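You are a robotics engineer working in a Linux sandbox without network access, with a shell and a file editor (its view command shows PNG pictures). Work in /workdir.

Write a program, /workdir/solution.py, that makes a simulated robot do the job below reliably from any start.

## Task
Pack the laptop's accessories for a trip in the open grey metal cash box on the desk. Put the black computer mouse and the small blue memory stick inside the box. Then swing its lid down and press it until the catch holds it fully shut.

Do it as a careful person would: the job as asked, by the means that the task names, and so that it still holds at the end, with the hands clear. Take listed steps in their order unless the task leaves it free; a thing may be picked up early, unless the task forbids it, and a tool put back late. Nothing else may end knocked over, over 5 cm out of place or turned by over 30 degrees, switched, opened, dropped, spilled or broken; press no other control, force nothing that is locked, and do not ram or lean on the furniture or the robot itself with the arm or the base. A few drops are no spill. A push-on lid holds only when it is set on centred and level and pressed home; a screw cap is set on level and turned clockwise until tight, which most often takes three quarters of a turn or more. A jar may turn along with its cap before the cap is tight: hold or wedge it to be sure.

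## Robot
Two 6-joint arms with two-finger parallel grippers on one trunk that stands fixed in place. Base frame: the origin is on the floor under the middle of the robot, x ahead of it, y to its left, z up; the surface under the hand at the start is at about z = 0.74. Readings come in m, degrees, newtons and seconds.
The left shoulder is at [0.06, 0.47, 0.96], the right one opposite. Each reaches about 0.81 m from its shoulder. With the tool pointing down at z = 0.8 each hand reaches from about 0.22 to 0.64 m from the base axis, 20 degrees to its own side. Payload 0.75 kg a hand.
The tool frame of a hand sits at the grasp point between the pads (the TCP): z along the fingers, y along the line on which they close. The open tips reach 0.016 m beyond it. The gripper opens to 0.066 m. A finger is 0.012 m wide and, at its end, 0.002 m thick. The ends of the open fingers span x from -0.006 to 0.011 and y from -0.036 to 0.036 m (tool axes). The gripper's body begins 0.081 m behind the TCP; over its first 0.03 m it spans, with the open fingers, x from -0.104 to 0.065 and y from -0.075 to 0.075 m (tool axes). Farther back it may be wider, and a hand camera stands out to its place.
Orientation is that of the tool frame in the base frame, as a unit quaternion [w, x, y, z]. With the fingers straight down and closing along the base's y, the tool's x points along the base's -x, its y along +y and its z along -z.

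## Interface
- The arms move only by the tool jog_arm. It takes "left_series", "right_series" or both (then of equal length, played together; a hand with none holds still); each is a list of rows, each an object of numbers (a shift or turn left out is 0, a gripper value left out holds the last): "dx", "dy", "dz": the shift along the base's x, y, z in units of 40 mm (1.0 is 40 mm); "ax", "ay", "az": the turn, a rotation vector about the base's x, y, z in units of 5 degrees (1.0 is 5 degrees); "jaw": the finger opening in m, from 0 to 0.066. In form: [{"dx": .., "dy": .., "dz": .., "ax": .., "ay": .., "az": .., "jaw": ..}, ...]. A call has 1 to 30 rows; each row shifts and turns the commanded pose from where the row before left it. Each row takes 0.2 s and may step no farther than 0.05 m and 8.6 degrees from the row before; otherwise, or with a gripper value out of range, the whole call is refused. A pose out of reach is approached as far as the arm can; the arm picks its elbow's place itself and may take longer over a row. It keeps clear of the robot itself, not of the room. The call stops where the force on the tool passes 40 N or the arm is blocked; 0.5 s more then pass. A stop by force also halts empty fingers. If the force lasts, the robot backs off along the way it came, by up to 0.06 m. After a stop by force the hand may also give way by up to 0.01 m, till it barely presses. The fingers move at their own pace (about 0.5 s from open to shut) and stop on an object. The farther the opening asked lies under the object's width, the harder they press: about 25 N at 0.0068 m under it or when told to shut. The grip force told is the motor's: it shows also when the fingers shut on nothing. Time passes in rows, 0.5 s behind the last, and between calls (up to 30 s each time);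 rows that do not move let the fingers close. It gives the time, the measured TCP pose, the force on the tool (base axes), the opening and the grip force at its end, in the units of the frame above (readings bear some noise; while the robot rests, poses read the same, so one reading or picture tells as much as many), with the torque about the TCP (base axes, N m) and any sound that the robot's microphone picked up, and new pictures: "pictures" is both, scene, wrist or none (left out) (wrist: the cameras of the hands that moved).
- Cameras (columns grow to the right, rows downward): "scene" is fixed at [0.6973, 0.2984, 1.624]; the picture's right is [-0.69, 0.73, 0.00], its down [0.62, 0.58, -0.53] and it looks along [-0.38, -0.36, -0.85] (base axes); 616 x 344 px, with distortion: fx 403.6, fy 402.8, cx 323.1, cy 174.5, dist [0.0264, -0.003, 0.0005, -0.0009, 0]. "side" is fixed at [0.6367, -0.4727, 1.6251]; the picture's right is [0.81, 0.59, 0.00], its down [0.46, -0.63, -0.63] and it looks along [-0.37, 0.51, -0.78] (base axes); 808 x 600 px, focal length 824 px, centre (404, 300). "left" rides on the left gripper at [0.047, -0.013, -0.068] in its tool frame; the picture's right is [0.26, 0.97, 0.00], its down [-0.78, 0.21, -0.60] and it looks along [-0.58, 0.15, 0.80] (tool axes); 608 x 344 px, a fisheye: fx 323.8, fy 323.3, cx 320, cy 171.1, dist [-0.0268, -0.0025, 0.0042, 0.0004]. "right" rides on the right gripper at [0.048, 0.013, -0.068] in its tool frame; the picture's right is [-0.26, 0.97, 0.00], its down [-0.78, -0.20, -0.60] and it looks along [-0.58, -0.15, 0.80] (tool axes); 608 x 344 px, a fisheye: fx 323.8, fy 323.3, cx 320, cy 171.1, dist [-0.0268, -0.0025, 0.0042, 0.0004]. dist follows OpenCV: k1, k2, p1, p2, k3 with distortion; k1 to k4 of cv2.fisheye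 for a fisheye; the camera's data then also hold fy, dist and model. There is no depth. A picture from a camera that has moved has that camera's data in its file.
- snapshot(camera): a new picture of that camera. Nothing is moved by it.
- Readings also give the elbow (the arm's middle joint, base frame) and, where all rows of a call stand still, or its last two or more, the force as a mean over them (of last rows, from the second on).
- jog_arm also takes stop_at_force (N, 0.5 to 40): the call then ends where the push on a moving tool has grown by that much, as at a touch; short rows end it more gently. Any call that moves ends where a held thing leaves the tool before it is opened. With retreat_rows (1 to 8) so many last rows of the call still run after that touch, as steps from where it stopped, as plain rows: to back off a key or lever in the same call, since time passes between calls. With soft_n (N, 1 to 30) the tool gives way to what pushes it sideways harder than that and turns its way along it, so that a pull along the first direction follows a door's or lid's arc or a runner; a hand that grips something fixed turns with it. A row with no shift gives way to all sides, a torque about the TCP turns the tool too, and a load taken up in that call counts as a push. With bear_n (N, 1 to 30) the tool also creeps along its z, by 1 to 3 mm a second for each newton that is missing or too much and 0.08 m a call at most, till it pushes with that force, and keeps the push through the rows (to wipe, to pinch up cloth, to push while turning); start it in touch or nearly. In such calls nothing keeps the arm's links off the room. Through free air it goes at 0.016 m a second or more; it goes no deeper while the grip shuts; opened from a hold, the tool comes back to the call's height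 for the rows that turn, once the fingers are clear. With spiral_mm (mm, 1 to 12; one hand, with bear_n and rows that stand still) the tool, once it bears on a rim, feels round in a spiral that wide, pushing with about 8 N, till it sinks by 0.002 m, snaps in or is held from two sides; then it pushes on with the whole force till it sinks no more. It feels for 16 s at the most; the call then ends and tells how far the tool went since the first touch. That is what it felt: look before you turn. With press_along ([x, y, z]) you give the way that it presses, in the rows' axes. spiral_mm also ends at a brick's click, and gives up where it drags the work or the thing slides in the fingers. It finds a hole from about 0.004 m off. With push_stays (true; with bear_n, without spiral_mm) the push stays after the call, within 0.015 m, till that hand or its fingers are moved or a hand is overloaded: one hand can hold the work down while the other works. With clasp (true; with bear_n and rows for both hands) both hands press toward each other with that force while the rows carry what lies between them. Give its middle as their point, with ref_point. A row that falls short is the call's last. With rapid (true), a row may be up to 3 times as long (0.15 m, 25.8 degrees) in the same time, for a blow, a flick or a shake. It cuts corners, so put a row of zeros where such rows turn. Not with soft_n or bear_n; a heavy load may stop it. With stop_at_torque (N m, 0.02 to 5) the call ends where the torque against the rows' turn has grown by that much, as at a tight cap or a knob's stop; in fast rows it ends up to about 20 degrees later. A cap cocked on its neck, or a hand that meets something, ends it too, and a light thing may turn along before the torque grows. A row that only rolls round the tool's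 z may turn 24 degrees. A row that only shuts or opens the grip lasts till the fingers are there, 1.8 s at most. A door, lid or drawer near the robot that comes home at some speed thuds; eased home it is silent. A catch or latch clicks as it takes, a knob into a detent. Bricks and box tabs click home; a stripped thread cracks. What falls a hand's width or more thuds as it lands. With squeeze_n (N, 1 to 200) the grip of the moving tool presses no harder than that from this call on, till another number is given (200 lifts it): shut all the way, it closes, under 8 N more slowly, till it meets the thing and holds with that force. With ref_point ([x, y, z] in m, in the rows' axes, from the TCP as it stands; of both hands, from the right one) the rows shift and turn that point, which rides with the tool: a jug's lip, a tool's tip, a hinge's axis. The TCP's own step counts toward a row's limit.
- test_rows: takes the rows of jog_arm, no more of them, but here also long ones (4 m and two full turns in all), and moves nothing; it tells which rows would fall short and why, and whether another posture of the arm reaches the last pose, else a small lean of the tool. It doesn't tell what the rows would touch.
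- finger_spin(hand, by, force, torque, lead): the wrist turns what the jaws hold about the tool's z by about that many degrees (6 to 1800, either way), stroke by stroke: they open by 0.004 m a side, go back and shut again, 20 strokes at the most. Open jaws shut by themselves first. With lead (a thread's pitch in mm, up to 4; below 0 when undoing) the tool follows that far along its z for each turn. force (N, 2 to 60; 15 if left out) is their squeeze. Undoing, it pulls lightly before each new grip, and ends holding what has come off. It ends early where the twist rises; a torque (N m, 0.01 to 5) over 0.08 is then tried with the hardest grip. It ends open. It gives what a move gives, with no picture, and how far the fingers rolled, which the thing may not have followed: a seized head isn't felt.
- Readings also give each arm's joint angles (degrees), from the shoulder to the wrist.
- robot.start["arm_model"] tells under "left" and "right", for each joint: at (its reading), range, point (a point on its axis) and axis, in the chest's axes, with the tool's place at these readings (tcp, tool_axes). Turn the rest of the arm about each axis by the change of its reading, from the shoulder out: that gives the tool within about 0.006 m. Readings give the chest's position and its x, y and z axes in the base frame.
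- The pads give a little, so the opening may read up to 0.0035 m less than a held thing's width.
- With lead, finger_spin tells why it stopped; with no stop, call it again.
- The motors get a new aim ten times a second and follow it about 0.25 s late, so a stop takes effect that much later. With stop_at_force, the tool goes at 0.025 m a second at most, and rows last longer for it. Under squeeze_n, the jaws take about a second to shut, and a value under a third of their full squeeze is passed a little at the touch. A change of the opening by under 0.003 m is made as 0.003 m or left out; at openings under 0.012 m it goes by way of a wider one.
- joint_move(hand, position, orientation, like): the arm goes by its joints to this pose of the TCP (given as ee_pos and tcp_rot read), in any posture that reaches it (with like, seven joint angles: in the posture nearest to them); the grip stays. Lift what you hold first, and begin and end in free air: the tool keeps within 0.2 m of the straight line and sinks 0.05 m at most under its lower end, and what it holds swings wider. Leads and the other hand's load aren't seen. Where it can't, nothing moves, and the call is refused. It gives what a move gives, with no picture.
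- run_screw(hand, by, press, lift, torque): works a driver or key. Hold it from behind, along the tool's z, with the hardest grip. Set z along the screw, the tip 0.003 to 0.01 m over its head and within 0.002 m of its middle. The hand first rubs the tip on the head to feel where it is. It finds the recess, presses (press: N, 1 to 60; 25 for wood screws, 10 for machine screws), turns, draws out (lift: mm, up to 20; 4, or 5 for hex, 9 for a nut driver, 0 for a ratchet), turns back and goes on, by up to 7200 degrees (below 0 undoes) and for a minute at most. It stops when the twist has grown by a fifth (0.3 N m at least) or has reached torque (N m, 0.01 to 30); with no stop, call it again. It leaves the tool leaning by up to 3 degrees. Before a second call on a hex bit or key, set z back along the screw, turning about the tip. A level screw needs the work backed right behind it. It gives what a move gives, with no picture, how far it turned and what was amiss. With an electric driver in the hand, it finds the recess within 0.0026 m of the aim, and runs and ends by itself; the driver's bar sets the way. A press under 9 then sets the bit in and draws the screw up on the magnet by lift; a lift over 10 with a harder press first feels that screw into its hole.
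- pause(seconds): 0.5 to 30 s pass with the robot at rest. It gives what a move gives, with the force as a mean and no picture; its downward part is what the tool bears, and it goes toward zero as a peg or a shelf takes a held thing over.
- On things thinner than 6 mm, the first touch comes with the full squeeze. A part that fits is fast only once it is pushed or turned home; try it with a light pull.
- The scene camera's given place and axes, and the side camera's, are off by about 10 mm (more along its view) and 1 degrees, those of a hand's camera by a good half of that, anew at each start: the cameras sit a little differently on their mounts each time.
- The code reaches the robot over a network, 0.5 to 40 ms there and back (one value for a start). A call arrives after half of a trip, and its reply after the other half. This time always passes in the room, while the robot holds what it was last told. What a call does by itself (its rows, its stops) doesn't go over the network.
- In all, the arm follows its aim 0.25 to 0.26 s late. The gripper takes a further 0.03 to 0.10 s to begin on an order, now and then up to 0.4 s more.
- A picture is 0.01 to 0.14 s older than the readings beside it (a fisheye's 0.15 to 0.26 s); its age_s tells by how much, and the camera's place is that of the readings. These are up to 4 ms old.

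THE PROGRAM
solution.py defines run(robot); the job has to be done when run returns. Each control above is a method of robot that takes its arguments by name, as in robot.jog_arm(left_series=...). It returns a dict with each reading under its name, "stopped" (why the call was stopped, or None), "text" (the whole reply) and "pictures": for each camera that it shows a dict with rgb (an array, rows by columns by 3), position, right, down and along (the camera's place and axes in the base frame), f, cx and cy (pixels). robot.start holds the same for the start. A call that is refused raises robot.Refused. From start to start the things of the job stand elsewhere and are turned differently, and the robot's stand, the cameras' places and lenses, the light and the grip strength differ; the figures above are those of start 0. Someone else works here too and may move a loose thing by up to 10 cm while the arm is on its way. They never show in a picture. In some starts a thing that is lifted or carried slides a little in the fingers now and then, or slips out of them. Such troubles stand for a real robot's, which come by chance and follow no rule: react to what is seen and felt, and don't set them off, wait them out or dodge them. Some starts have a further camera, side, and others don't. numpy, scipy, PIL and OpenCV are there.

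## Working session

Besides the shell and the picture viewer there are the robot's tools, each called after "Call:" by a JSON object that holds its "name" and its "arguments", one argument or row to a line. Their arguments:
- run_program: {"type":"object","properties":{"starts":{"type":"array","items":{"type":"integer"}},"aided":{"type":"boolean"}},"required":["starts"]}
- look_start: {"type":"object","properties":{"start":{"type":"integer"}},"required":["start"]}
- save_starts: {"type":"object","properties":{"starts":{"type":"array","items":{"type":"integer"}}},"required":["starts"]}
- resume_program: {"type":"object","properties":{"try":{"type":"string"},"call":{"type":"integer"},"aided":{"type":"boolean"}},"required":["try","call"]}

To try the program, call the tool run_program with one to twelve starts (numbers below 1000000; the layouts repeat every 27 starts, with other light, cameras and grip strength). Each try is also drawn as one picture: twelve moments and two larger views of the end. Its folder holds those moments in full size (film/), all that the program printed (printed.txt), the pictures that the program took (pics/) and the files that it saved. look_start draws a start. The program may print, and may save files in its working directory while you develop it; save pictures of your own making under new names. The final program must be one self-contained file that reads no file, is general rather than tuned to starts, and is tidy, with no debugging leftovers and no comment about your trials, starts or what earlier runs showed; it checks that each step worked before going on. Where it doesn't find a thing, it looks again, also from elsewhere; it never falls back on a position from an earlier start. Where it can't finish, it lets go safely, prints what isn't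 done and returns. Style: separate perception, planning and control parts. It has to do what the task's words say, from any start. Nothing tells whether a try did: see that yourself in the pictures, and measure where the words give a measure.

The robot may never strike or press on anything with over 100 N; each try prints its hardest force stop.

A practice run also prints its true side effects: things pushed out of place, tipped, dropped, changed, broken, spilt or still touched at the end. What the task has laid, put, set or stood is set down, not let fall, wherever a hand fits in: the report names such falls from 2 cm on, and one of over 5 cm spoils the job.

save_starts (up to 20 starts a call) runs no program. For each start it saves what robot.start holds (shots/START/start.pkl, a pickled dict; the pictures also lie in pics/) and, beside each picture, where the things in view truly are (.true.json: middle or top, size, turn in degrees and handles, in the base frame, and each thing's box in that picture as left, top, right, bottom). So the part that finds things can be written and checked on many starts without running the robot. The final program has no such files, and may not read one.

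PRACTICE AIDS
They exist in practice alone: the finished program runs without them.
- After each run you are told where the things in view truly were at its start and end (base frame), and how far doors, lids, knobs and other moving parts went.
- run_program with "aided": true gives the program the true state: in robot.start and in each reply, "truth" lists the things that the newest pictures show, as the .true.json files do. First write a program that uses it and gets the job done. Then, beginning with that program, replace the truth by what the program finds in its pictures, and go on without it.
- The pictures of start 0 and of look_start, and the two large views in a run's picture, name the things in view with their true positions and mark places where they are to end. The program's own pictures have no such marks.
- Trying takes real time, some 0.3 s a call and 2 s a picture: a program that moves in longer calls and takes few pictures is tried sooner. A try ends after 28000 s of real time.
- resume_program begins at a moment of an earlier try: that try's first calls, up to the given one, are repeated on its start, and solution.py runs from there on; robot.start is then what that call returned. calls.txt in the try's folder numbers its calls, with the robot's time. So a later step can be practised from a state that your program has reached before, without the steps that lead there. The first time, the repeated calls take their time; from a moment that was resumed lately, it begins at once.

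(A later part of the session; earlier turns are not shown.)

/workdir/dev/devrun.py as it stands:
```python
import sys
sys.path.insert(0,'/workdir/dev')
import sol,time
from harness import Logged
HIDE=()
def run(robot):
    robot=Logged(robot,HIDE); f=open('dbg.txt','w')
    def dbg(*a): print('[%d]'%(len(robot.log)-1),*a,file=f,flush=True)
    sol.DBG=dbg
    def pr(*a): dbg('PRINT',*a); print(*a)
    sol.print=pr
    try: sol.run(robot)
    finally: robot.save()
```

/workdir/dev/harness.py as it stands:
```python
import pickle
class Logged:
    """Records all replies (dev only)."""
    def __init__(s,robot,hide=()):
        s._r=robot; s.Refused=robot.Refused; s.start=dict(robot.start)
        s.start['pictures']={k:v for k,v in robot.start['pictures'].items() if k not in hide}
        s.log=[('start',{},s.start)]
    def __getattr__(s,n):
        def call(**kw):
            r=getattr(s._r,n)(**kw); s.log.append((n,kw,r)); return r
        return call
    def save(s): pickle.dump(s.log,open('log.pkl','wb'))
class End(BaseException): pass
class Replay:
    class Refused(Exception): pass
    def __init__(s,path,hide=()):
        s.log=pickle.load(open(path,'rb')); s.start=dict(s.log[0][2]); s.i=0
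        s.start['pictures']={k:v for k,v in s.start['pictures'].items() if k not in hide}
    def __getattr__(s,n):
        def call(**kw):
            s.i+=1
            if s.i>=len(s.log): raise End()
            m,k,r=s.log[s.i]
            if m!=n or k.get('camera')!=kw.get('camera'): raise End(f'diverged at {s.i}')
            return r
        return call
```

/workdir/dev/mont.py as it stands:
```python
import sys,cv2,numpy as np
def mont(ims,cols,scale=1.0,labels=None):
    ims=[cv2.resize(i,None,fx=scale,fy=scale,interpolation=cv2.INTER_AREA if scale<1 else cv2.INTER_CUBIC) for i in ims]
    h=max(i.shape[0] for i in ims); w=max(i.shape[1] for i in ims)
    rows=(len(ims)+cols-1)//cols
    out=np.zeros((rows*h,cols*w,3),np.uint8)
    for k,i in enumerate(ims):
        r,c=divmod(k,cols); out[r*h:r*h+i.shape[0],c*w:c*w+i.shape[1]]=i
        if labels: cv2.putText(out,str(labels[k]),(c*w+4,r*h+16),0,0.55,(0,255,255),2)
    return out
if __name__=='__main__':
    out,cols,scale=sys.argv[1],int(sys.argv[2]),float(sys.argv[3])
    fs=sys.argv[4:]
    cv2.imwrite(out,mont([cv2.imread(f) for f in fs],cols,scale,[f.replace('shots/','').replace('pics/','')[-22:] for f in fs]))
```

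Call:
{"name": "run_program", "arguments": {
  "starts": [1000,1001,1002,1003,1004,1005,1006,1007,1008,1009,1010,1011]
}}

```text
start 1000: the program ran to its end; ended at 276 s after 183 calls; force stops 0; side effects: none; picture: runs/028_start1000/film.png
truly, at the start (base frame, m): computer mouse middle [0.537, 0.156, 0.757], turned -107.0 degrees; cash box top [0.454, -0.048, 0.744], turned -159.0 degrees; memory stick middle [0.352, 0.152, 0.744], turned 113.0 degrees; cash box lid middle [0.501, -0.169, 0.874], turned to 105.0 degrees (shut 0.0, open 105.0); cash box middle [0.454, -0.048, 0.766], turned -159.0 degrees
truly, at the end (base frame, m): computer mouse middle [0.409, -0.058, 0.761], turned -85.0 degrees; cash box top [0.454, -0.048, 0.744], turned -159.0 degrees; memory stick middle [0.479, 0.01, 0.748], turned -69.0 degrees; cash box lid middle [0.453, -0.046, 0.816], turned to -0.0 degrees (shut 0.0, open 105.0)
truly, parts that move: cash box lid turns from 0 (shut) to 105 (open) degrees: 105 at the start, -0 to 105 on the way, -0 at the end; laptop enter key slides from 0 (shut) to 1 (open) mm: -0 at the start, -0 to -0 on the way, -0 at the end; laptop period key slides from 0 (shut) to 1 (open) mm: -0 at the start, -0 to -0 on the way, -0 at the end; laptop semicolon key slides from 0 (shut) to 1 (open) mm: -0 at the start, -0 to -0 on the way, -0 at the end; laptop delete key slides from 0 (shut) to 1 (open) mm: -0 at the start, -0 to -0 on the way, -0 at the end; laptop comma key slides from 0 (shut) to 1 (open) mm: -0 at the start, -0 to -0 on the way, -0 at the end; laptop p key slides from 0 (shut) to 1 (open) mm: -0 at the start, -0 to -0 on the way, -0 at the end; laptop l key slides from 0 (shut) to 1 (open)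 mm: -0 at the start, -0 to -0 on the way, -0 at the end
Done: the mouse and the memory stick are in the box and its lid is shut.

start 1001: the program ran to its end; ended at 298 s after 220 calls; force stops 0; side effects: none; picture: runs/028_start1001/film.png
truly, at the start (base frame, m): computer mouse middle [0.591, 0.126, 0.757], turned -157.0 degrees; cash box top [0.479, -0.075, 0.744], turned 165.0 degrees; memory stick middle [0.312, 0.218, 0.744], turned -105.0 degrees; cash box lid middle [0.445, -0.201, 0.874], turned to 105.0 degrees (shut 0.0, open 105.0); cash box middle [0.479, -0.075, 0.766], turned 165.0 degrees
truly, at the end (base frame, m): computer mouse middle [0.432, -0.058, 0.761], turned 162.0 degrees; memory stick middle [0.523, -0.074, 0.748], turned 2.0 degrees; cash box lid middle [0.48, -0.073, 0.816], turned to -0.0 degrees (shut 0.0, open 105.0)
truly, parts that move: cash box lid turns from 0 (shut) to 105 (open) degrees: 105 at the start, -0 to 105 on the way, -0 at the end; laptop enter key slides from 0 (shut) to 1 (open) mm: -0 at the start, -0 to -0 on the way, -0 at the end; laptop period key slides from 0 (shut) to 1 (open) mm: -0 at the start, -0 to -0 on the way, -0 at the end; laptop semicolon key slides from 0 (shut) to 1 (open) mm: -0 at the start, -0 to -0 on the way, -0 at the end; laptop delete key slides from 0 (shut) to 1 (open) mm: -0 at the start, -0 to -0 on the way, -0 at the end; laptop p key slides from 0 (shut) to 1 (open) mm: -0 at the start, -0 to -0 on the way, -0 at the end; laptop comma key slides from 0 (shut) to 1 (open) mm: -0 at the start, -0 to -0 on the way, -0 at the end; laptop l key slides from 0 (shut) to 1 (open) mm: -0 at the start, -0 to -0 on the way, -0 at the end
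Done: the mouse and the memory stick are in the box and its lid is shut.

start 1002: the program ran to its end; ended at 241 s after 155 calls; force stops 0; side effects: none; picture: runs/028_start1002/film.png
truly, at the start (base frame, m): computer mouse middle [0.397, 0.119, 0.757], turned -83.0 degrees; cash box top [0.345, -0.083, 0.744], turned -175.0 degrees; memory stick middle [0.227, 0.134, 0.744], turned -31.0 degrees; cash box lid middle [0.355, -0.213, 0.874], turned to 105.0 degrees (shut 0.0, open 105.0); cash box middle [0.345, -0.083, 0.766], turned -175.0 degrees; laptop enter key middle [0.457, 0.242, 0.757], slid to -0.0 (shut 0.0, open 0.001); laptop period key middle [0.434, 0.288, 0.757], slid to -0.0 (shut 0.0, open 0.001); laptop semicolon key middle [0.457, 0.277, 0.757], slid to -0.0 (shut 0.0, open 0.001); laptop delete key middle [0.502, 0.238, 0.757], slid to -0.0 (shut 0.0, open 0.001); laptop comma key middle [0.434, 0.311, 0.757], slid to -0.0 (shut 0.0, open 0.001); laptop p key middle [0.479, 0.277, 0.757], slid to -0.0 (shut 0.0, open 0.001); laptop l key middle [0.457, 0.299, 0.757], slid to -0.0 (shut 0.0, open 0.001); laptop power button middle [0.532, 0.22, 0.757], slid to -0.0 (shut 0.0, open 0.001); laptop m key middle [0.434, 0.333, 0.757], slid to -0.0 (shut 0.0, open 0.001); laptop o key middle [0.479, 0.299, 0.757], slid to -0.0 (shut 0.0, open 0.001); laptop zero key middle [0.502, 0.277, 0.757], slid to -0.0 (shut 0.0, open 0.001)
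truly, at the end (base frame, m): computer mouse middle [0.298, -0.074, 0.761], turned -39.0 degrees; cash box top [0.345, -0.083, 0.744], turned -175.0 degrees; memory stick middle [0.393, -0.064, 0.748], turned 97.0 degrees; cash box lid middle [0.345, -0.081, 0.816], turned to -0.0 degrees (shut 0.0, open 105.0); tied cable hank middle [0.486, -0.726, 0.778], turned -29.0 degrees; tied cable hank middle [0.42, -0.835, 0.763], turned -30.0 degrees; tied cable hank middle [0.484, -0.722, 0.758], turned -34.0 degrees
truly, parts that move: cash box lid turns from 0 (shut) to 105 (open) degrees: 105 at the start, -0 to 105 on the way, -0 at the end; laptop enter key slides from 0 (shut) to 1 (open) mm: -0 at the start, -0 to -0 on the way, -0 at the end; laptop period key slides from 0 (shut) to 1 (open) mm: -0 at the start, -0 to -0 on the way, -0 at the end; laptop semicolon key slides from 0 (shut) to 1 (open) mm: -0 at the start, -0 to -0 on the way, -0 at the end; laptop delete key slides from 0 (shut) to 1 (open) mm: -0 at the start, -0 to -0 on the way, -0 at the end; laptop comma key slides from 0 (shut) to 1 (open) mm: -0 at the start, -0 to -0 on the way, -0 at the end; laptop p key slides from 0 (shut) to 1 (open) mm: -0 at the start, -0 to -0 on the way, -0 at the end; laptop l key slides from 0 (shut) to 1 (open) mm: -0 at the start, -0 to -0 on the way, -0 at the end
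Done: the mouse and the memory stick are in the box and its lid is shut.

start 1003: the program ran to its end; ended at 227 s after 168 calls; force stops 0; side effects: none; picture: runs/028_start1003/film.png
truly, at the start (base frame, m): computer mouse middle [0.509, 0.007, 0.757], turned -139.0 degrees; cash box top [0.362, -0.158, 0.744], turned 178.0 degrees; memory stick middle [0.326, 0.091, 0.744], turned -83.0 degrees; cash box lid middle [0.357, -0.288, 0.874], turned to 105.0 degrees (shut 0.0, open 105.0); laptop enter key middle [0.457, 0.192, 0.757], slid to -0.0 (shut 0.0, open 0.001); laptop period key middle [0.434, 0.238, 0.757], slid to -0.0 (shut 0.0, open 0.001); laptop semicolon key middle [0.457, 0.227, 0.757], slid to -0.0 (shut 0.0, open 0.001); cash box middle [0.362, -0.158, 0.766], turned 178.0 degrees; laptop comma key middle [0.434, 0.261, 0.757], slid to -0.0 (shut 0.0, open 0.001); laptop delete key middle [0.502, 0.188, 0.757], slid to -0.0 (shut 0.0, open 0.001); laptop l key middle [0.457, 0.249, 0.757], slid to -0.0 (shut 0.0, open 0.001); laptop p key middle [0.479, 0.227, 0.757], slid to -0.0 (shut 0.0, open 0.001); laptop m key middle [0.434, 0.283, 0.757], slid to -0.0 (shut 0.0, open 0.001); laptop power button middle [0.532, 0.17, 0.757], slid to -0.0 (shut 0.0, open 0.001); laptop o key middle [0.479, 0.249, 0.757], slid to -0.0 (shut 0.0, open 0.001); laptop k key middle [0.457, 0.272, 0.757], slid to -0.0 (shut 0.0, open 0.001)
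truly, at the end (base frame, m): computer mouse middle [0.407, -0.166, 0.761], turned 142.0 degrees; cash box top [0.362, -0.158, 0.744], turned 178.0 degrees; memory stick middle [0.304, -0.169, 0.748], turned 30.0 degrees; cash box lid middle [0.362, -0.156, 0.816], turned to -0.0 degrees (shut 0.0, open 105.0); document envelope middle [0.544, 0.721, 0.962], turned -89.0 degrees; stuffed envelope middle [0.555, 0.726, 0.967], turned -93.0 degrees; magazine middle [0.554, 0.722, 0.955], turned -89.0 degrees; agenda middle [0.552, 0.717, 0.947], turned -89.0 degrees; report middle [0.553, 0.723, 0.937], turned -88.0 degrees; document envelope middle [0.541, 0.724, 0.895], turned -91.0 degrees; stuffed envelope middle [0.544, 0.735, 0.901], turned -87.0 degrees; report middle [0.554, 0.734, 0.885], turned -88.0 degrees; time book middle [0.553, 0.723, 0.875], turned -88.0 degrees; stuffed envelope middle [0.546, 0.728, 0.843], turned -91.0 degrees; magazine middle [0.553, 0.715, 0.837], turned -88.0 degrees; diary middle [0.545, 0.725, 0.828], turned -90.0 degrees
truly, parts that move: cash box lid turns from 0 (shut) to 105 (open) degrees: 105 at the start, -0 to 105 on the way, -0 at the end; laptop enter key slides from 0 (shut) to 1 (open) mm: -0 at the start, -0 to -0 on the way, -0 at the end; laptop period key slides from 0 (shut) to 1 (open) mm: -0 at the start, -0 to -0 on the way, -0 at the end; laptop semicolon key slides from 0 (shut) to 1 (open) mm: -0 at the start, -0 to -0 on the way, -0 at the end; laptop comma key slides from 0 (shut) to 1 (open) mm: -0 at the start, -0 to -0 on the way, -0 at the end; laptop delete key slides from 0 (shut) to 1 (open) mm: -0 at the start, -0 to -0 on the way, -0 at the end; laptop l key slides from 0 (shut) to 1 (open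) mm: -0 at the start, -0 to -0 on the way, -0 at the end; laptop p key slides from 0 (shut) to 1 (open) mm: -0 at the start, -0 to -0 on the way, -0 at the end
Done: the mouse and the memory stick are in the box and its lid is shut.

start 1004: the program ran to its end; ended at 299 s after 212 calls; force stops 0; side effects: none; picture: runs/028_start1004/film.png
truly, at the start (base frame, m): computer mouse middle [0.525, 0.114, 0.757], turned -78.0 degrees; cash box top [0.361, -0.122, 0.744], turned -55.0 degrees; memory stick middle [0.248, 0.178, 0.744], turned 128.0 degrees; cash box lid middle [0.468, -0.047, 0.874], turned to 105.0 degrees (shut 0.0, open 105.0); cash box middle [0.361, -0.122, 0.766], turned -55.0 degrees; laptop enter key middle [0.457, 0.242, 0.757], slid to -0.0 (shut 0.0, open 0.001); laptop period key middle [0.434, 0.288, 0.757], slid to -0.0 (shut 0.0, open 0.001); laptop semicolon key middle [0.457, 0.277, 0.757], slid to -0.0 (shut 0.0, open 0.001); laptop delete key middle [0.502, 0.238, 0.757], slid to -0.0 (shut 0.0, open 0.001); laptop comma key middle [0.434, 0.311, 0.757], slid to -0.0 (shut 0.0, open 0.001); laptop p key middle [0.479, 0.277, 0.757], slid to -0.0 (shut 0.0, open 0.001); laptop l key middle [0.457, 0.299, 0.757], slid to -0.0 (shut 0.0, open 0.001); laptop power button middle [0.532, 0.22, 0.757], slid to -0.0 (shut 0.0, open 0.001); laptop zero key middle [0.502, 0.277, 0.757], slid to -0.0 (shut 0.0, open 0.001); laptop o key middle [0.479, 0.299, 0.757], slid to -0.0 (shut 0.0, open 0.001); laptop m key middle [0.434, 0.333, 0.757], slid to -0.0 (shut 0.0, open 0.001)
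truly, at the end (base frame, m): computer mouse middle [0.328, -0.069, 0.761], turned -87.0 degrees; memory stick middle [0.399, -0.145, 0.748], turned 174.0 degrees; cash box lid middle [0.359, -0.123, 0.816], turned to -0.0 degrees (shut 0.0, open 105.0); document envelope middle [0.544, 0.771, 0.962], turned -89.0 degrees; stuffed envelope middle [0.555, 0.776, 0.967], turned -93.0 degrees; agenda middle [0.552, 0.767, 0.947], turned -89.0 degrees; magazine middle [0.554, 0.772, 0.955], turned -89.0 degrees; report middle [0.553, 0.773, 0.937], turned -88.0 degrees; document envelope middle [0.541, 0.774, 0.895], turned -91.0 degrees; stuffed envelope middle [0.544, 0.785, 0.901], turned -87.0 degrees; report middle [0.554, 0.784, 0.885], turned -88.0 degrees; time book middle [0.553, 0.773, 0.875], turned -88.0 degrees; laptop shift key middle [0.434, 0.495, 0.757], slid to -0.0 (shut 0.0, open 0.001); tied cable hank middle [0.486, -0.726, 0.778], turned -29.0 degrees; laptop z key middle [0.434, 0.468, 0.757], slid to -0.0 (shut 0.0, open 0.001); tied cable hank middle [0.42, -0.835, 0.763], turned -30.0 degrees
truly, parts that move: cash box lid turns from 0 (shut) to 105 (open) degrees: 105 at the start, -0 to 105 on the way, -0 at the end; laptop enter key slides from 0 (shut) to 1 (open) mm: -0 at the start, -0 to -0 on the way, -0 at the end; laptop period key slides from 0 (shut) to 1 (open) mm: -0 at the start, -0 to -0 on the way, -0 at the end; laptop semicolon key slides from 0 (shut) to 1 (open) mm: -0 at the start, -0 to -0 on the way, -0 at the end; laptop delete key slides from 0 (shut) to 1 (open) mm: -0 at the start, -0 to -0 on the way, -0 at the end; laptop comma key slides from 0 (shut) to 1 (open) mm: -0 at the start, -0 to -0 on the way, -0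 at the end; laptop p key slides from 0 (shut) to 1 (open) mm: -0 at the start, -0 to -0 on the way, -0 at the end; laptop l key slides from 0 (shut) to 1 (open) mm: -0 at the start, -0 to -0 on the way, -0 at the end
Done: the mouse and the memory stick are in the box and its lid is shut.

start 1005: the program ran to its end; ended at 288 s after 209 calls; force stops 0; side effects: none; picture: runs/028_start1005/film.png
truly, at the start (base frame, m): computer mouse middle [0.528, 0.09, 0.757], turned 177.0 degrees; cash box top [0.375, -0.127, 0.744], turned 122.0 degrees; memory stick middle [0.283, 0.113, 0.744], turned -93.0 degrees; cash box lid middle [0.265, -0.196, 0.874], turned to 105.0 degrees (shut 0.0, open 105.0); cash box middle [0.375, -0.127, 0.766], turned 122.0 degrees; laptop enter key middle [0.507, 0.192, 0.757], slid to -0.0 (shut 0.0, open 0.001); laptop period key middle [0.484, 0.238, 0.757], slid to -0.0 (shut 0.0, open 0.001); laptop semicolon key middle [0.507, 0.227, 0.757], slid to -0.0 (shut 0.0, open 0.001); laptop comma key middle [0.484, 0.261, 0.757], slid to -0.0 (shut 0.0, open 0.001); laptop l key middle [0.507, 0.249, 0.757], slid to -0.0 (shut 0.0, open 0.001); laptop p key middle [0.529, 0.227, 0.757], slid to -0.0 (shut 0.0, open 0.001)
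truly, at the end (base frame, m): computer mouse middle [0.366, -0.082, 0.761], turned 150.0 degrees; cash box top [0.375, -0.127, 0.744], turned 122.0 degrees; cash box lid middle [0.377, -0.126, 0.816], turned to -0.0 degrees (shut 0.0, open 105.0); document envelope middle [0.594, 0.721, 0.962], turned -89.0 degrees; magazine middle [0.604, 0.722, 0.955], turned -89.0 degrees; agenda middle [0.602, 0.717, 0.947], turned -89.0 degrees
truly, parts that move: cash box lid turns from 0 (shut) to 105 (open) degrees: 105 at the start, -0 to 105 on the way, -0 at the end; laptop enter key slides from 0 (shut) to 1 (open) mm: -0 at the start, -0 to -0 on the way, -0 at the end; laptop period key slides from 0 (shut) to 1 (open) mm: -0 at the start, -0 to -0 on the way, -0 at the end; laptop semicolon key slides from 0 (shut) to 1 (open) mm: -0 at the start, -0 to -0 on the way, -0 at the end; laptop comma key slides from 0 (shut) to 1 (open) mm: -0 at the start, -0 to -0 on the way, -0 at the end; laptop l key slides from 0 (shut) to 1 (open) mm: -0 at the start, -0 to -0 on the way, -0 at the end; laptop p key slides from 0 (shut) to 1 (open) mm: -0 at the start, -0 to -0 on the way, -0 at the end; laptop lid turns from 0 (shut) to 125 (open) degrees: 113 at the start, 113 to 113 on the way, 113 at the end
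Done: the mouse and the memory stick are in the box and its lid is shut.

start 1006: the program ran to its end; ended at 387 s after 282 calls; force stops 2, the hardest at 40 N; side effects: none; picture: runs/028_start1006/film.png
truly, at the start (base frame, m): computer mouse middle [0.57, 0.154, 0.757], turned 130.0 degrees; cash box top [0.429, -0.119, 0.744], turned -179.0 degrees; memory stick middle [0.312, 0.138, 0.744], turned 13.0 degrees; cash box lid middle [0.431, -0.249, 0.874], turned to 105.0 degrees (shut 0.0, open 105.0); cash box middle [0.429, -0.119, 0.766], turned -179.0 degrees; laptop enter key middle [0.507, 0.292, 0.757], slid to -0.0 (shut 0.0, open 0.001)
truly, at the end (base frame, m): computer mouse middle [0.381, -0.122, 0.761], turned -112.0 degrees; cash box top [0.429, -0.119, 0.744], turned -179.0 degrees; memory stick middle [0.474, -0.138, 0.748], turned 120.0 degrees; cash box lid middle [0.429, -0.117, 0.816], turned to -0.0 degrees (shut 0.0, open 105.0)
truly, parts that move: cash box lid turns from 0 (shut) to 105 (open) degrees: 105 at the start, -0 to 105 on the way, -0 at the end; laptop enter key slides from 0 (shut) to 1 (open) mm: -0 at the start, -0 to -0 on the way, -0 at the end; laptop delete key slides from 0 (shut) to 1 (open) mm: -0 at the start, -0 to -0 on the way, -0 at the end; laptop power button slides from 0 (shut) to 1 (open) mm: -0 at the start, -0 to -0 on the way, -0 at the end; laptop semicolon key slides from 0 (shut) to 1 (open) mm: -0 at the start, -0 to -0 on the way, -0 at the end; laptop period key slides from 0 (shut) to 1 (open) mm: -0 at the start, -0 to -0 on the way, -0 at the end; laptop p key slides from 0 (shut) to 1 (open) mm: -0 at the start, -0 to -0 on the way, -0 at the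 end; laptop zero key slides from 0 (shut) to 1 (open) mm: -0 at the start, -0 to -0 on the way, -0 at the end
Done: the mouse and the memory stick are in the box and its lid is shut.

start 1007: the program ran to its end; ended at 543 s after 418 calls; force stops 0; side effects: none; picture: runs/028_start1007/film.png
truly, at the start (base frame, m): computer mouse middle [0.534, 0.136, 0.757], turned -5.0 degrees; cash box top [0.42, -0.107, 0.744], turned 77.0 degrees; memory stick middle [0.272, 0.21, 0.744], turned -130.0 degrees; cash box lid middle [0.293, -0.078, 0.874], turned to 105.0 degrees (shut 0.0, open 105.0); cash box middle [0.42, -0.107, 0.766], turned 77.0 degrees; laptop enter key middle [0.457, 0.242, 0.757], slid to -0.0 (shut 0.0, open 0.001); laptop period key middle [0.434, 0.288, 0.757], slid to -0.0 (shut 0.0, open 0.001); laptop semicolon key middle [0.457, 0.277, 0.757], slid to -0.0 (shut 0.0, open 0.001); laptop comma key middle [0.434, 0.311, 0.757], slid to -0.0 (shut 0.0, open 0.001); laptop delete key middle [0.502, 0.238, 0.757], slid to -0.0 (shut 0.0, open 0.001); laptop l key middle [0.457, 0.299, 0.757], slid to -0.0 (shut 0.0, open 0.001); laptop p key middle [0.479, 0.277, 0.757], slid to -0.0 (shut 0.0, open 0.001); laptop m key middle [0.434, 0.333, 0.757], slid to -0.0 (shut 0.0, open 0.001); laptop power button middle [0.532, 0.22, 0.757], slid to -0.0 (shut 0.0, open 0.001); laptop o key middle [0.479, 0.299, 0.757], slid to -0.0 (shut 0.0, open 0.001); laptop k key middle [0.457, 0.322, 0.757], slid to -0.0 (shut 0.0, open 0.001)
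truly, at the end (base frame, m): computer mouse middle [0.445, -0.131, 0.761], turned -78.0 degrees; cash box top [0.42, -0.107, 0.744], turned 77.0 degrees; memory stick middle [0.433, -0.037, 0.748], turned -88.0 degrees; cash box lid middle [0.422, -0.107, 0.816], turned to -0.0 degrees (shut 0.0, open 105.0); document envelope middle [0.544, 0.771, 0.962], turned -89.0 degrees; stuffed envelope middle [0.555, 0.776, 0.967], turned -93.0 degrees; agenda middle [0.552, 0.767, 0.947], turned -89.0 degrees; magazine middle [0.554, 0.772, 0.955], turned -89.0 degrees; report middle [0.553, 0.773, 0.937], turned -88.0 degrees; document envelope middle [0.541, 0.774, 0.895], turned -91.0 degrees; stuffed envelope middle [0.544, 0.785, 0.901], turned -87.0 degrees; tied cable hank middle [0.486, -0.726, 0.778], turned -29.0 degrees; report middle [0.554, 0.784, 0.885], turned -88.0 degrees; time book middle [0.553, 0.773, 0.875], turned -88.0 degrees; laptop shift key middle [0.434, 0.495, 0.757], slid to -0.0 (shut 0.0, open 0.001); tied cable hank middle [0.42, -0.835, 0.763], turned -30.0 degrees
truly, parts that move: cash box lid turns from 0 (shut) to 105 (open) degrees: 105 at the start, -0 to 105 on the way, -0 at the end; laptop enter key slides from 0 (shut) to 1 (open) mm: -0 at the start, -0 to -0 on the way, -0 at the end; laptop period key slides from 0 (shut) to 1 (open) mm: -0 at the start, -0 to -0 on the way, -0 at the end; laptop semicolon key slides from 0 (shut) to 1 (open) mm: -0 at the start, -0 to -0 on the way, -0 at the end; laptop comma key slides from 0 (shut) to 1 (open) mm: -0 at the start, -0 to -0 on the way, -0 at the end; laptop delete key slides from 0 (shut) to 1 (open) mm: -0 at the start, -0 to -0 on the way, -0 at the end; laptop l key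 slides from 0 (shut) to 1 (open) mm: -0 at the start, -0 to -0 on the way, -0 at the end; laptop p key slides from 0 (shut) to 1 (open) mm: -0 at the start, -0 to -0 on the way, -0 at the end
Trying again: the computer mouse slipped.
Left for later: the left arm stopped in row 1 (left hand): the held thing left the tool.
Trying again: the fingers got no firm grip on the computer mouse.
Left for later: the computer mouse could not be put into the box.
Trying again: the fingers got no firm grip on the computer mouse.
Done: the mouse and the memory stick are in the box and its lid is shut.

start 1008: the program ran to its end; ended at 268 s after 174 calls; force stops 0; side effects: none; picture: runs/028_start1008/film.png
truly, at the start (base frame, m): computer mouse middle [0.583, 0.208, 0.757], turned -123.0 degrees; cash box top [0.487, -0.022, 0.744], turned -170.0 degrees; memory stick middle [0.303, 0.252, 0.744], turned 174.0 degrees; cash box lid middle [0.509, -0.15, 0.874], turned to 105.0 degrees (shut 0.0, open 105.0); cash box middle [0.487, -0.022, 0.766], turned -170.0 degrees; laptop enter key middle [0.557, 0.342, 0.757], slid to -0.0 (shut 0.0, open 0.001)
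truly, at the end (base frame, m): computer mouse middle [0.445, -0.026, 0.761], turned 148.0 degrees; memory stick middle [0.535, -0.012, 0.748], turned -65.0 degrees; cash box lid middle [0.487, -0.02, 0.816], turned to -0.0 degrees (shut 0.0, open 105.0)
truly, parts that move: cash box lid turns from 0 (shut) to 105 (open) degrees: 105 at the start, -0 to 105 on the way, -0 at the end; laptop enter key slides from 0 (shut) to 1 (open) mm: -0 at the start, -0 to -0 on the way, -0 at the end; laptop delete key slides from 0 (shut) to 1 (open) mm: -0 at the start, -0 to -0 on the way, -0 at the end; laptop power button slides from 0 (shut) to 1 (open) mm: -0 at the start, -0 to -0 on the way, -0 at the end; laptop semicolon key slides from 0 (shut) to 1 (open) mm: -0 at the start, -0 to -0 on the way, -0 at the end; laptop period key slides from 0 (shut) to 1 (open) mm: -0 at the start, -0 to -0 on the way, -0 at the end; laptop p key slides from 0 (shut) to 1 (open) mm: -0 at the start, -0 to -0 on the way, -0 at the end; laptop l key slides from 0 (shut) to 1 (open) mm: -0 at the start, -0 to -0 on the way, -0 at the end
Done: the mouse and the memory stick are in the box and its lid is shut.

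start 1009: the program ran to its end; ended at 353 s after 246 calls; force stops 0; side effects: none; picture: runs/028_start1009/film.png
truly, at the start (base frame, m): computer mouse middle [0.426, 0.046, 0.757], turned 153.0 degrees; cash box top [0.371, -0.166, 0.744], turned -40.0 degrees; memory stick middle [0.321, 0.054, 0.744], turned -39.0 degrees; cash box lid middle [0.455, -0.066, 0.874], turned to 105.0 degrees (shut 0.0, open 105.0); cash box middle [0.371, -0.166, 0.766], turned -40.0 degrees; laptop enter key middle [0.407, 0.192, 0.757], slid to -0.0 (shut 0.0, open 0.001); laptop period key middle [0.384, 0.238, 0.757], slid to -0.0 (shut 0.0, open 0.001); laptop semicolon key middle [0.407, 0.227, 0.757], slid to -0.0 (shut 0.0, open 0.001); laptop delete key middle [0.452, 0.188, 0.757], slid to -0.0 (shut 0.0, open 0.001); laptop p key middle [0.429, 0.227, 0.757], slid to -0.0 (shut 0.0, open 0.001); laptop power button middle [0.482, 0.17, 0.757], slid to -0.0 (shut 0.0, open 0.001); laptop comma key middle [0.384, 0.261, 0.757], slid to -0.0 (shut 0.0, open 0.001); laptop l key middle [0.407, 0.249, 0.757], slid to -0.0 (shut 0.0, open 0.001); laptop zero key middle [0.452, 0.227, 0.757], slid to -0.0 (shut 0.0, open 0.001); laptop o key middle [0.429, 0.249, 0.757], slid to -0.0 (shut 0.0, open 0.001); laptop m key middle [0.384, 0.283, 0.757], slid to -0.0 (shut 0.0, open 0.001)
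truly, at the end (base frame, m): computer mouse middle [0.327, -0.128, 0.761], turned 140.0 degrees; memory stick middle [0.417, -0.2, 0.748], turned 172.0 degrees; cash box lid middle [0.37, -0.167, 0.816], turned to -0.0 degrees (shut 0.0, open 105.0); document envelope middle [0.494, 0.721, 0.962], turned -89.0 degrees; stuffed envelope middle [0.505, 0.726, 0.967], turned -93.0 degrees; magazine middle [0.504, 0.722, 0.955], turned -89.0 degrees; agenda middle [0.502, 0.717, 0.947], turned -89.0 degrees; report middle [0.503, 0.723, 0.937], turned -88.0 degrees; document envelope middle [0.491, 0.724, 0.895], turned -91.0 degrees; stuffed envelope middle [0.494, 0.735, 0.901], turned -87.0 degrees; report middle [0.504, 0.734, 0.885], turned -88.0 degrees; time book middle [0.503, 0.723, 0.875], turned -88.0 degrees; stuffed envelope middle [0.496, 0.728, 0.843], turned -91.0 degrees; magazine middle [0.503, 0.715, 0.837], turned -88.0 degrees; diary middle [0.495, 0.725, 0.828], turned -90.0 degrees; tied cable hank middle [0.436, -0.776, 0.778], turned -29.0 degrees
truly, parts that move: cash box lid turns from 0 (shut) to 105 (open) degrees: 105 at the start, -0 to 105 on the way, -0 at the end; laptop enter key slides from 0 (shut) to 1 (open) mm: -0 at the start, -0 to -0 on the way, -0 at the end; laptop period key slides from 0 (shut) to 1 (open) mm: -0 at the start, -0 to -0 on the way, -0 at the end; laptop semicolon key slides from 0 (shut) to 1 (open) mm: -0 at the start, -0 to -0 on the way, -0 at the end; laptop delete key slides from 0 (shut) to 1 (open) mm: -0 at the start, -0 to -0 on the way, -0 at the end; laptop p key slides from 0 (shut) to 1 (open) mm: -0 at the start, -0 to -0 on the way, -0 at the end; laptop power button slides from 0 (shut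) to 1 (open) mm: -0 at the start, -0 to -0 on the way, -0 at the end; laptop comma key slides from 0 (shut) to 1 (open) mm: -0 at the start, -0 to -0 on the way, -0 at the end
Done: the mouse and the memory stick are in the box and its lid is shut.

start 1010: the program ran to its end; ended at 309 s after 222 calls; force stops 0; side effects: none; picture: runs/028_start1010/film.png
truly, at the start (base frame, m): computer mouse middle [0.475, 0.077, 0.757], turned -172.0 degrees; cash box top [0.34, -0.124, 0.744], turned -118.0 degrees; memory stick middle [0.238, 0.19, 0.744], turned 77.0 degrees; cash box lid middle [0.455, -0.185, 0.874], turned to 105.0 degrees (shut 0.0, open 105.0); cash box middle [0.34, -0.124, 0.766], turned -118.0 degrees; laptop enter key middle [0.457, 0.242, 0.757], slid to -0.0 (shut 0.0, open 0.001); laptop period key middle [0.434, 0.288, 0.757], slid to -0.0 (shut 0.0, open 0.001); laptop semicolon key middle [0.457, 0.277, 0.757], slid to -0.0 (shut 0.0, open 0.001); laptop delete key middle [0.502, 0.238, 0.757], slid to -0.0 (shut 0.0, open 0.001); laptop p key middle [0.479, 0.277, 0.757], slid to -0.0 (shut 0.0, open 0.001); laptop comma key middle [0.434, 0.311, 0.757], slid to -0.0 (shut 0.0, open 0.001); laptop power button middle [0.532, 0.22, 0.757], slid to -0.0 (shut 0.0, open 0.001)
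truly, at the end (base frame, m): memory stick middle [0.326, -0.183, 0.748], turned -92.0 degrees; cash box lid middle [0.338, -0.123, 0.816], turned to -0.0 degrees (shut 0.0, open 105.0); document envelope middle [0.544, 0.771, 0.962], turned -89.0 degrees; agenda middle [0.552, 0.767, 0.947], turned -89.0 degrees; magazine middle [0.554, 0.772, 0.955], turned -89.0 degrees; report middle [0.553, 0.773, 0.937], turned -88.0 degrees; document envelope middle [0.541, 0.774, 0.895], turned -91.0 degrees; stuffed envelope middle [0.544, 0.785, 0.901], turned -87.0 degrees; tied cable hank middle [0.486, -0.726, 0.778], turned -29.0 degrees; report middle [0.554, 0.784, 0.885], turned -88.0 degrees; time book middle [0.553, 0.773, 0.875], turned -88.0 degrees; tied cable hank middle [0.42, -0.835, 0.763], turned -30.0 degrees; tied cable hank middle [0.484, -0.722, 0.758], turned -34.0 degrees
truly, parts that move: cash box lid turns from 0 (shut) to 105 (open) degrees: 105 at the start, -0 to 105 on the way, -0 at the end; laptop enter key slides from 0 (shut) to 1 (open) mm: -0 at the start, -0 to -0 on the way, -0 at the end; laptop period key slides from 0 (shut) to 1 (open) mm: -0 at the start, -0 to -0 on the way, -0 at the end; laptop semicolon key slides from 0 (shut) to 1 (open) mm: -0 at the start, -0 to -0 on the way, -0 at the end; laptop delete key slides from 0 (shut) to 1 (open) mm: -0 at the start, -0 to -0 on the way, -0 at the end; laptop p key slides from 0 (shut) to 1 (open) mm: -0 at the start, -0 to -0 on the way, -0 at the end; laptop comma key slides from 0 (shut) to 1 (open) mm: -0 at the start, -0 to -0 on the way, -0 at the end; laptop power button slides from 0 (shut) to 1 (open) mm: -0 at the start, -0 to -0 on the way, -0 at the end
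Done: the mouse and the memory stick are in the box and its lid is shut.

start 1011: the program ran to its end; ended at 282 s after 202 calls; force stops 0; side effects: none; picture: runs/028_start1011/film.png
truly, at the start (base frame, m): computer mouse middle [0.389, 0.095, 0.757], turned -82.0 degrees; cash box top [0.399, -0.132, 0.744], turned 155.0 degrees; memory stick middle [0.237, 0.085, 0.744], turned 110.0 degrees; cash box lid middle [0.343, -0.249, 0.874], turned to 105.0 degrees (shut 0.0, open 105.0); cash box middle [0.399, -0.132, 0.766], turned 155.0 degrees; laptop enter key middle [0.457, 0.242, 0.757], slid to -0.0 (shut 0.0, open 0.001); laptop period key middle [0.434, 0.288, 0.757], slid to -0.0 (shut 0.0, open 0.001); laptop semicolon key middle [0.457, 0.277, 0.757], slid to -0.0 (shut 0.0, open 0.001); laptop delete key middle [0.502, 0.238, 0.757], slid to -0.0 (shut 0.0, open 0.001); laptop p key middle [0.479, 0.277, 0.757], slid to -0.0 (shut 0.0, open 0.001); laptop power button middle [0.532, 0.22, 0.757], slid to -0.0 (shut 0.0, open 0.001); laptop comma key middle [0.434, 0.311, 0.757], slid to -0.0 (shut 0.0, open 0.001); laptop l key middle [0.457, 0.299, 0.757], slid to -0.0 (shut 0.0, open 0.001); laptop zero key middle [0.502, 0.277, 0.757], slid to -0.0 (shut 0.0, open 0.001); laptop o key middle [0.479, 0.299, 0.757], slid to -0.0 (shut 0.0, open 0.001); laptop m key middle [0.434, 0.333, 0.757], slid to -0.0 (shut 0.0, open 0.001)
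truly, at the end (base frame, m): computer mouse middle [0.369, -0.107, 0.761], turned -28.0 degrees; cash box top [0.399, -0.132, 0.744], turned 155.0 degrees; memory stick middle [0.449, -0.165, 0.748], turned -57.0 degrees; cash box lid middle [0.4, -0.13, 0.816], turned to -0.0 degrees (shut 0.0, open 105.0); report middle [0.553, 0.773, 0.937], turned -88.0 degrees; document envelope middle [0.541, 0.774, 0.895], turned -91.0 degrees; stuffed envelope middle [0.544, 0.785, 0.901], turned -87.0 degrees; tied cable hank middle [0.486, -0.726, 0.778], turned -29.0 degrees; report middle [0.554, 0.784, 0.885], turned -88.0 degrees; time book middle [0.553, 0.773, 0.875], turned -88.0 degrees; laptop shift key middle [0.434, 0.495, 0.757], slid to -0.0 (shut 0.0, open 0.001); tied cable hank middle [0.42, -0.835, 0.763], turned -30.0 degrees; tied cable hank middle [0.484, -0.722, 0.758], turned -34.0 degrees
truly, parts that move: cash box lid turns from 0 (shut) to 105 (open) degrees: 105 at the start, -0 to 105 on the way, -0 at the end; laptop enter key slides from 0 (shut) to 1 (open) mm: -0 at the start, -0 to -0 on the way, -0 at the end; laptop period key slides from 0 (shut) to 1 (open) mm: -0 at the start, -0 to -0 on the way, -0 at the end; laptop semicolon key slides from 0 (shut) to 1 (open) mm: -0 at the start, -0 to -0 on the way, -0 at the end; laptop delete key slides from 0 (shut) to 1 (open) mm: -0 at the start, -0 to -0 on the way, -0 at the end; laptop p key slides from 0 (shut) to 1 (open) mm: -0 at the start, -0 to -0 on the way, -0 at the end; laptop power button slides from 0 (shut) to 1 (open) mm: -0 at the start, -0 to -0 on the way, -0 at the end; laptop comma key slides from 0 (shut) to 1 (open) mm: -0 at the start, -0 to -0 on the way, -0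 at the end
Done: the mouse and the memory stick are in the box and its lid is shut.
```

```bash
cd /workdir && ls runs/028_start1005 runs/028_start1005/pics | tr '\n' ' '; echo; ls runs/028_start1010/pics | tr '\n' ' '; echo; head -5 runs/028_start1007/calls.txt | cut -c1-250; ls runs/028_start1007/pics | tr '\n' ' '
```

```text
runs/028_start1005: calls.txt film film.png pics printed.txt solution.py  runs/028_start1005/pics: 000_left.json 000_left.png 000_right.json 000_right.png 000_scene.json 000_scene.png 000_side.json 000_side.png 004_left.json 004_left.png 007_left.json 007_left.png 009_left.json 009_left.png 012_left.json 012_left.png 017_right.json 017_right.png 019_right.json 019_right.png 022_right.json 022_right.png 025_scene.json 025_scene.png 026_side.json 026_side.png 032_left.json 032_left.png 036_left.json 036_left.png 039_left.json 039_left.png 069_left.json 069_left.png 074_left.json 074_left.png 077_left.json 077_left.png 079_left.json 079_left.png 115_scene.json 115_scene.png 116_side.json 116_side.png 134_left.json 134_left.png 143_right.json 143_right.png 146_right.json 146_right.png 148_right.json 148_right.png 179_scene.json 179_scene.png 180_side.json 180_side.png 198_right.json 198_right.png 201_right.json 201_right.png 202_scene.json 202_scene.png 203_side.json 203_side.png 208_scene.json 208_scene.png 209_side.json 209_side.png 216_scene.json 216_scene.png 217_side.json 217_side.png 234_right.json 234_right.png 235_scene.json 235_scene.png 236_side.json 236_side.png 
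000_left.json 000_left.png 000_right.json 000_right.png 000_scene.json 000_scene.png 000_side.json 000_side.png 004_left.json 004_left.png 007_left.json 007_left.png 009_left.json 009_left.png 012_left.json 012_left.png 016_right.json 016_right.png 018_right.json 018_right.png 021_right.json 021_right.png 024_scene.json 024_scene.png 025_side.json 025_side.png 030_left.json 030_left.png 034_left.json 034_left.png 036_left.json 036_left.png 073_scene.json 073_scene.png 074_side.json 074_side.png 094_left.json 094_left.png 103_left.json 103_left.png 106_left.json 106_left.png 108_left.json 108_left.png 147_left.json 147_left.png 158_right.json 158_right.png 163_right.json 163_right.png 166_right.json 166_right.png 168_right.json 168_right.png 197_scene.json 197_scene.png 198_side.json 198_side.png 216_right.json 216_right.png 219_right.json 219_right.png 220_scene.json 220_scene.png 221_side.json 221_side.png 224_scene.json 224_scene.png 225_side.json 225_side.png 231_scene.json 231_scene.png 232_side.json 232_side.png 245_right.json 245_right.png 246_scene.json 246_scene.png 247_side.json 247_side.png 
1 7.2 s jog_arm
2 9.6 s jog_arm
3 9.6 s snapshot
4 12.4 s jog_arm
5 12.4 s snapshot
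000_left.json 000_left.png 000_right.json 000_right.png 000_scene.json 000_scene.png 000_side.json 000_side.png 004_left.json 004_left.png 007_left.json 007_left.png 009_left.json 009_left.png 012_left.json 012_left.png 017_right.json 017_right.png 019_right.json 019_right.png 022_right.json 022_right.png 025_scene.json 025_scene.png 026_side.json 026_side.png 031_left.json 031_left.png 034_left.json 034_left.png 038_left.json 038_left.png 064_left.json 064_left.png 069_left.json 069_left.png 072_left.json 072_left.png 074_left.json 074_left.png 104_left.json 104_left.png 107_left.json 107_left.png 109_left.json 109_left.png 132_scene.json 132_scene.png 133_side.json 133_side.png 151_left.json 151_left.png 156_right.json 156_right.png 157_scene.json 157_scene.png 158_side.json 158_side.png 163_left.json 163_left.png 164_scene.json 164_scene.png 165_side.json 165_side.png 168_left.json 168_left.png 171_left.json 171_left.png 173_left.json 173_left.png 197_scene.json 197_scene.png 198_side.json 198_side.png 217_left.json 217_left.png 220_left.json 220_left.png 223_left.json 223_left.png 227_left.json 227_left.png 230_left.json 230_left.png 234_left.json 234_left.png 236_left.json 236_left.png 240_left.json 240_left.png 243_left.json 243_left.png 246_left.json 246_left.png 248_left.json 248_left.png 254_left.json 254_left.png 258_left.json 258_left.png 261_left.json 261_left.png 264_left.json 264_left.png 287_left.json 287_left.png 290_left.json 290_left.png 293_left.json 293_left.png 295_left.json 295_left.png 298_left.json 298_left.png 301_left.json 301_left.png 303_left.json 303_left.png 331_right.json 331_right.png 332_scene.json 332_scene.png 333_side.json 333_side.png 336_left.json 336_left.png 337_scene.json 337_scene.png 338_side.json 338_side.png 341_left.json 341_left.png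 344_left.json 344_left.png 346_left.json 346_left.png 366_left.json 366_left.png 367_scene.json 367_scene.png 368_side.json 368_side.png 371_left.json 371_left.png 374_left.json 374_left.png 377_left.json 377_left.png 400_scene.json 400_scene.png 401_side.json 401_side.png 416_left.json 416_left.png 421_right.json 421_right.png 422_scene.json 422_scene.png 423_side.json 423_side.png 426_scene.json 426_scene.png 427_side.json 427_side.png 432_scene.json 432_scene.png 433_side.json 433_side.png 450_right.json 450_right.png 451_scene.json 451_scene.png 452_side.json 452_side.png 
```

View /workdir/runs/028_start1007/film.png

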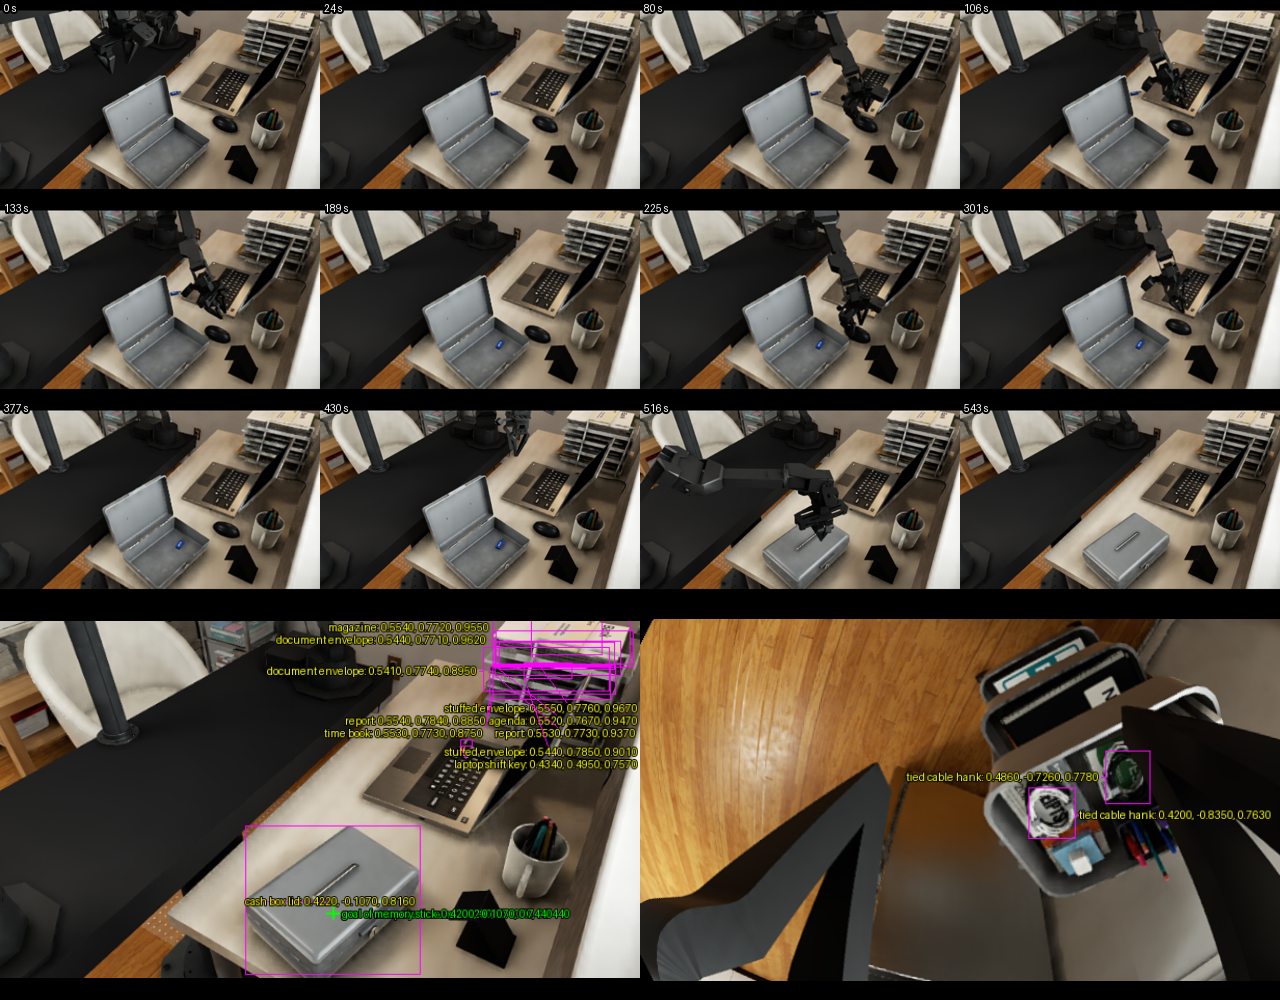

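```bash
cd /workdir && cat > dev/contents.py <<'EOF'
import sys,glob,re,cv2,os
from mont import mont
ims=[];lab=[]
for d in sorted(glob.glob(sys.argv[1])):
    fs=sorted(os.path.basename(f) for f in glob.glob(d+'/pics/*.png'))
    hand=[f for f in fs if 'left' in f or 'right' in f]
    ims.append(cv2.imread(d+'/pics/'+hand[-2])); lab.append(d.split('start')[1]+' '+hand[-2][:-4])
cv2.imwrite('pics/log.png',mont(ims,4,.6,lab))
EOF
python dev/contents.py 'runs/028_*'
```

```text
(no output)
```

View /workdir/pics/log.png

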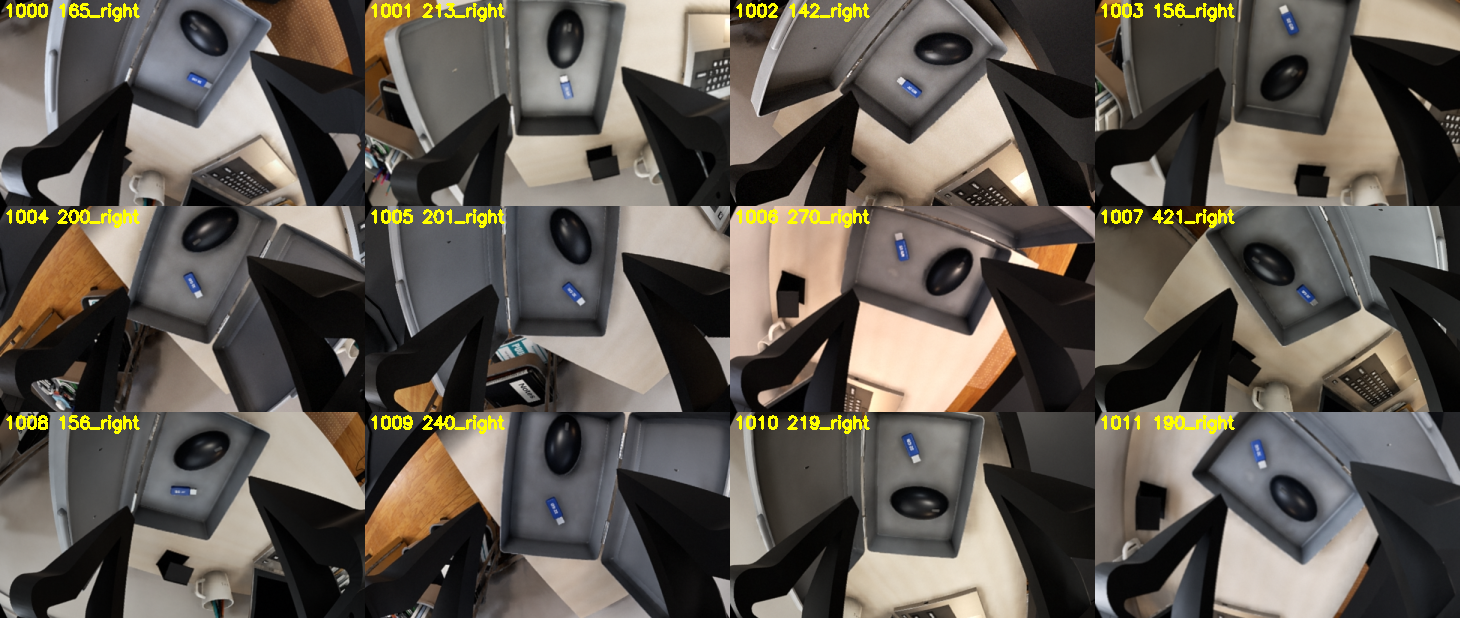

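```bash
cd /workdir; cp dev/devrun.py solution.py
```

```text
(no output)
```

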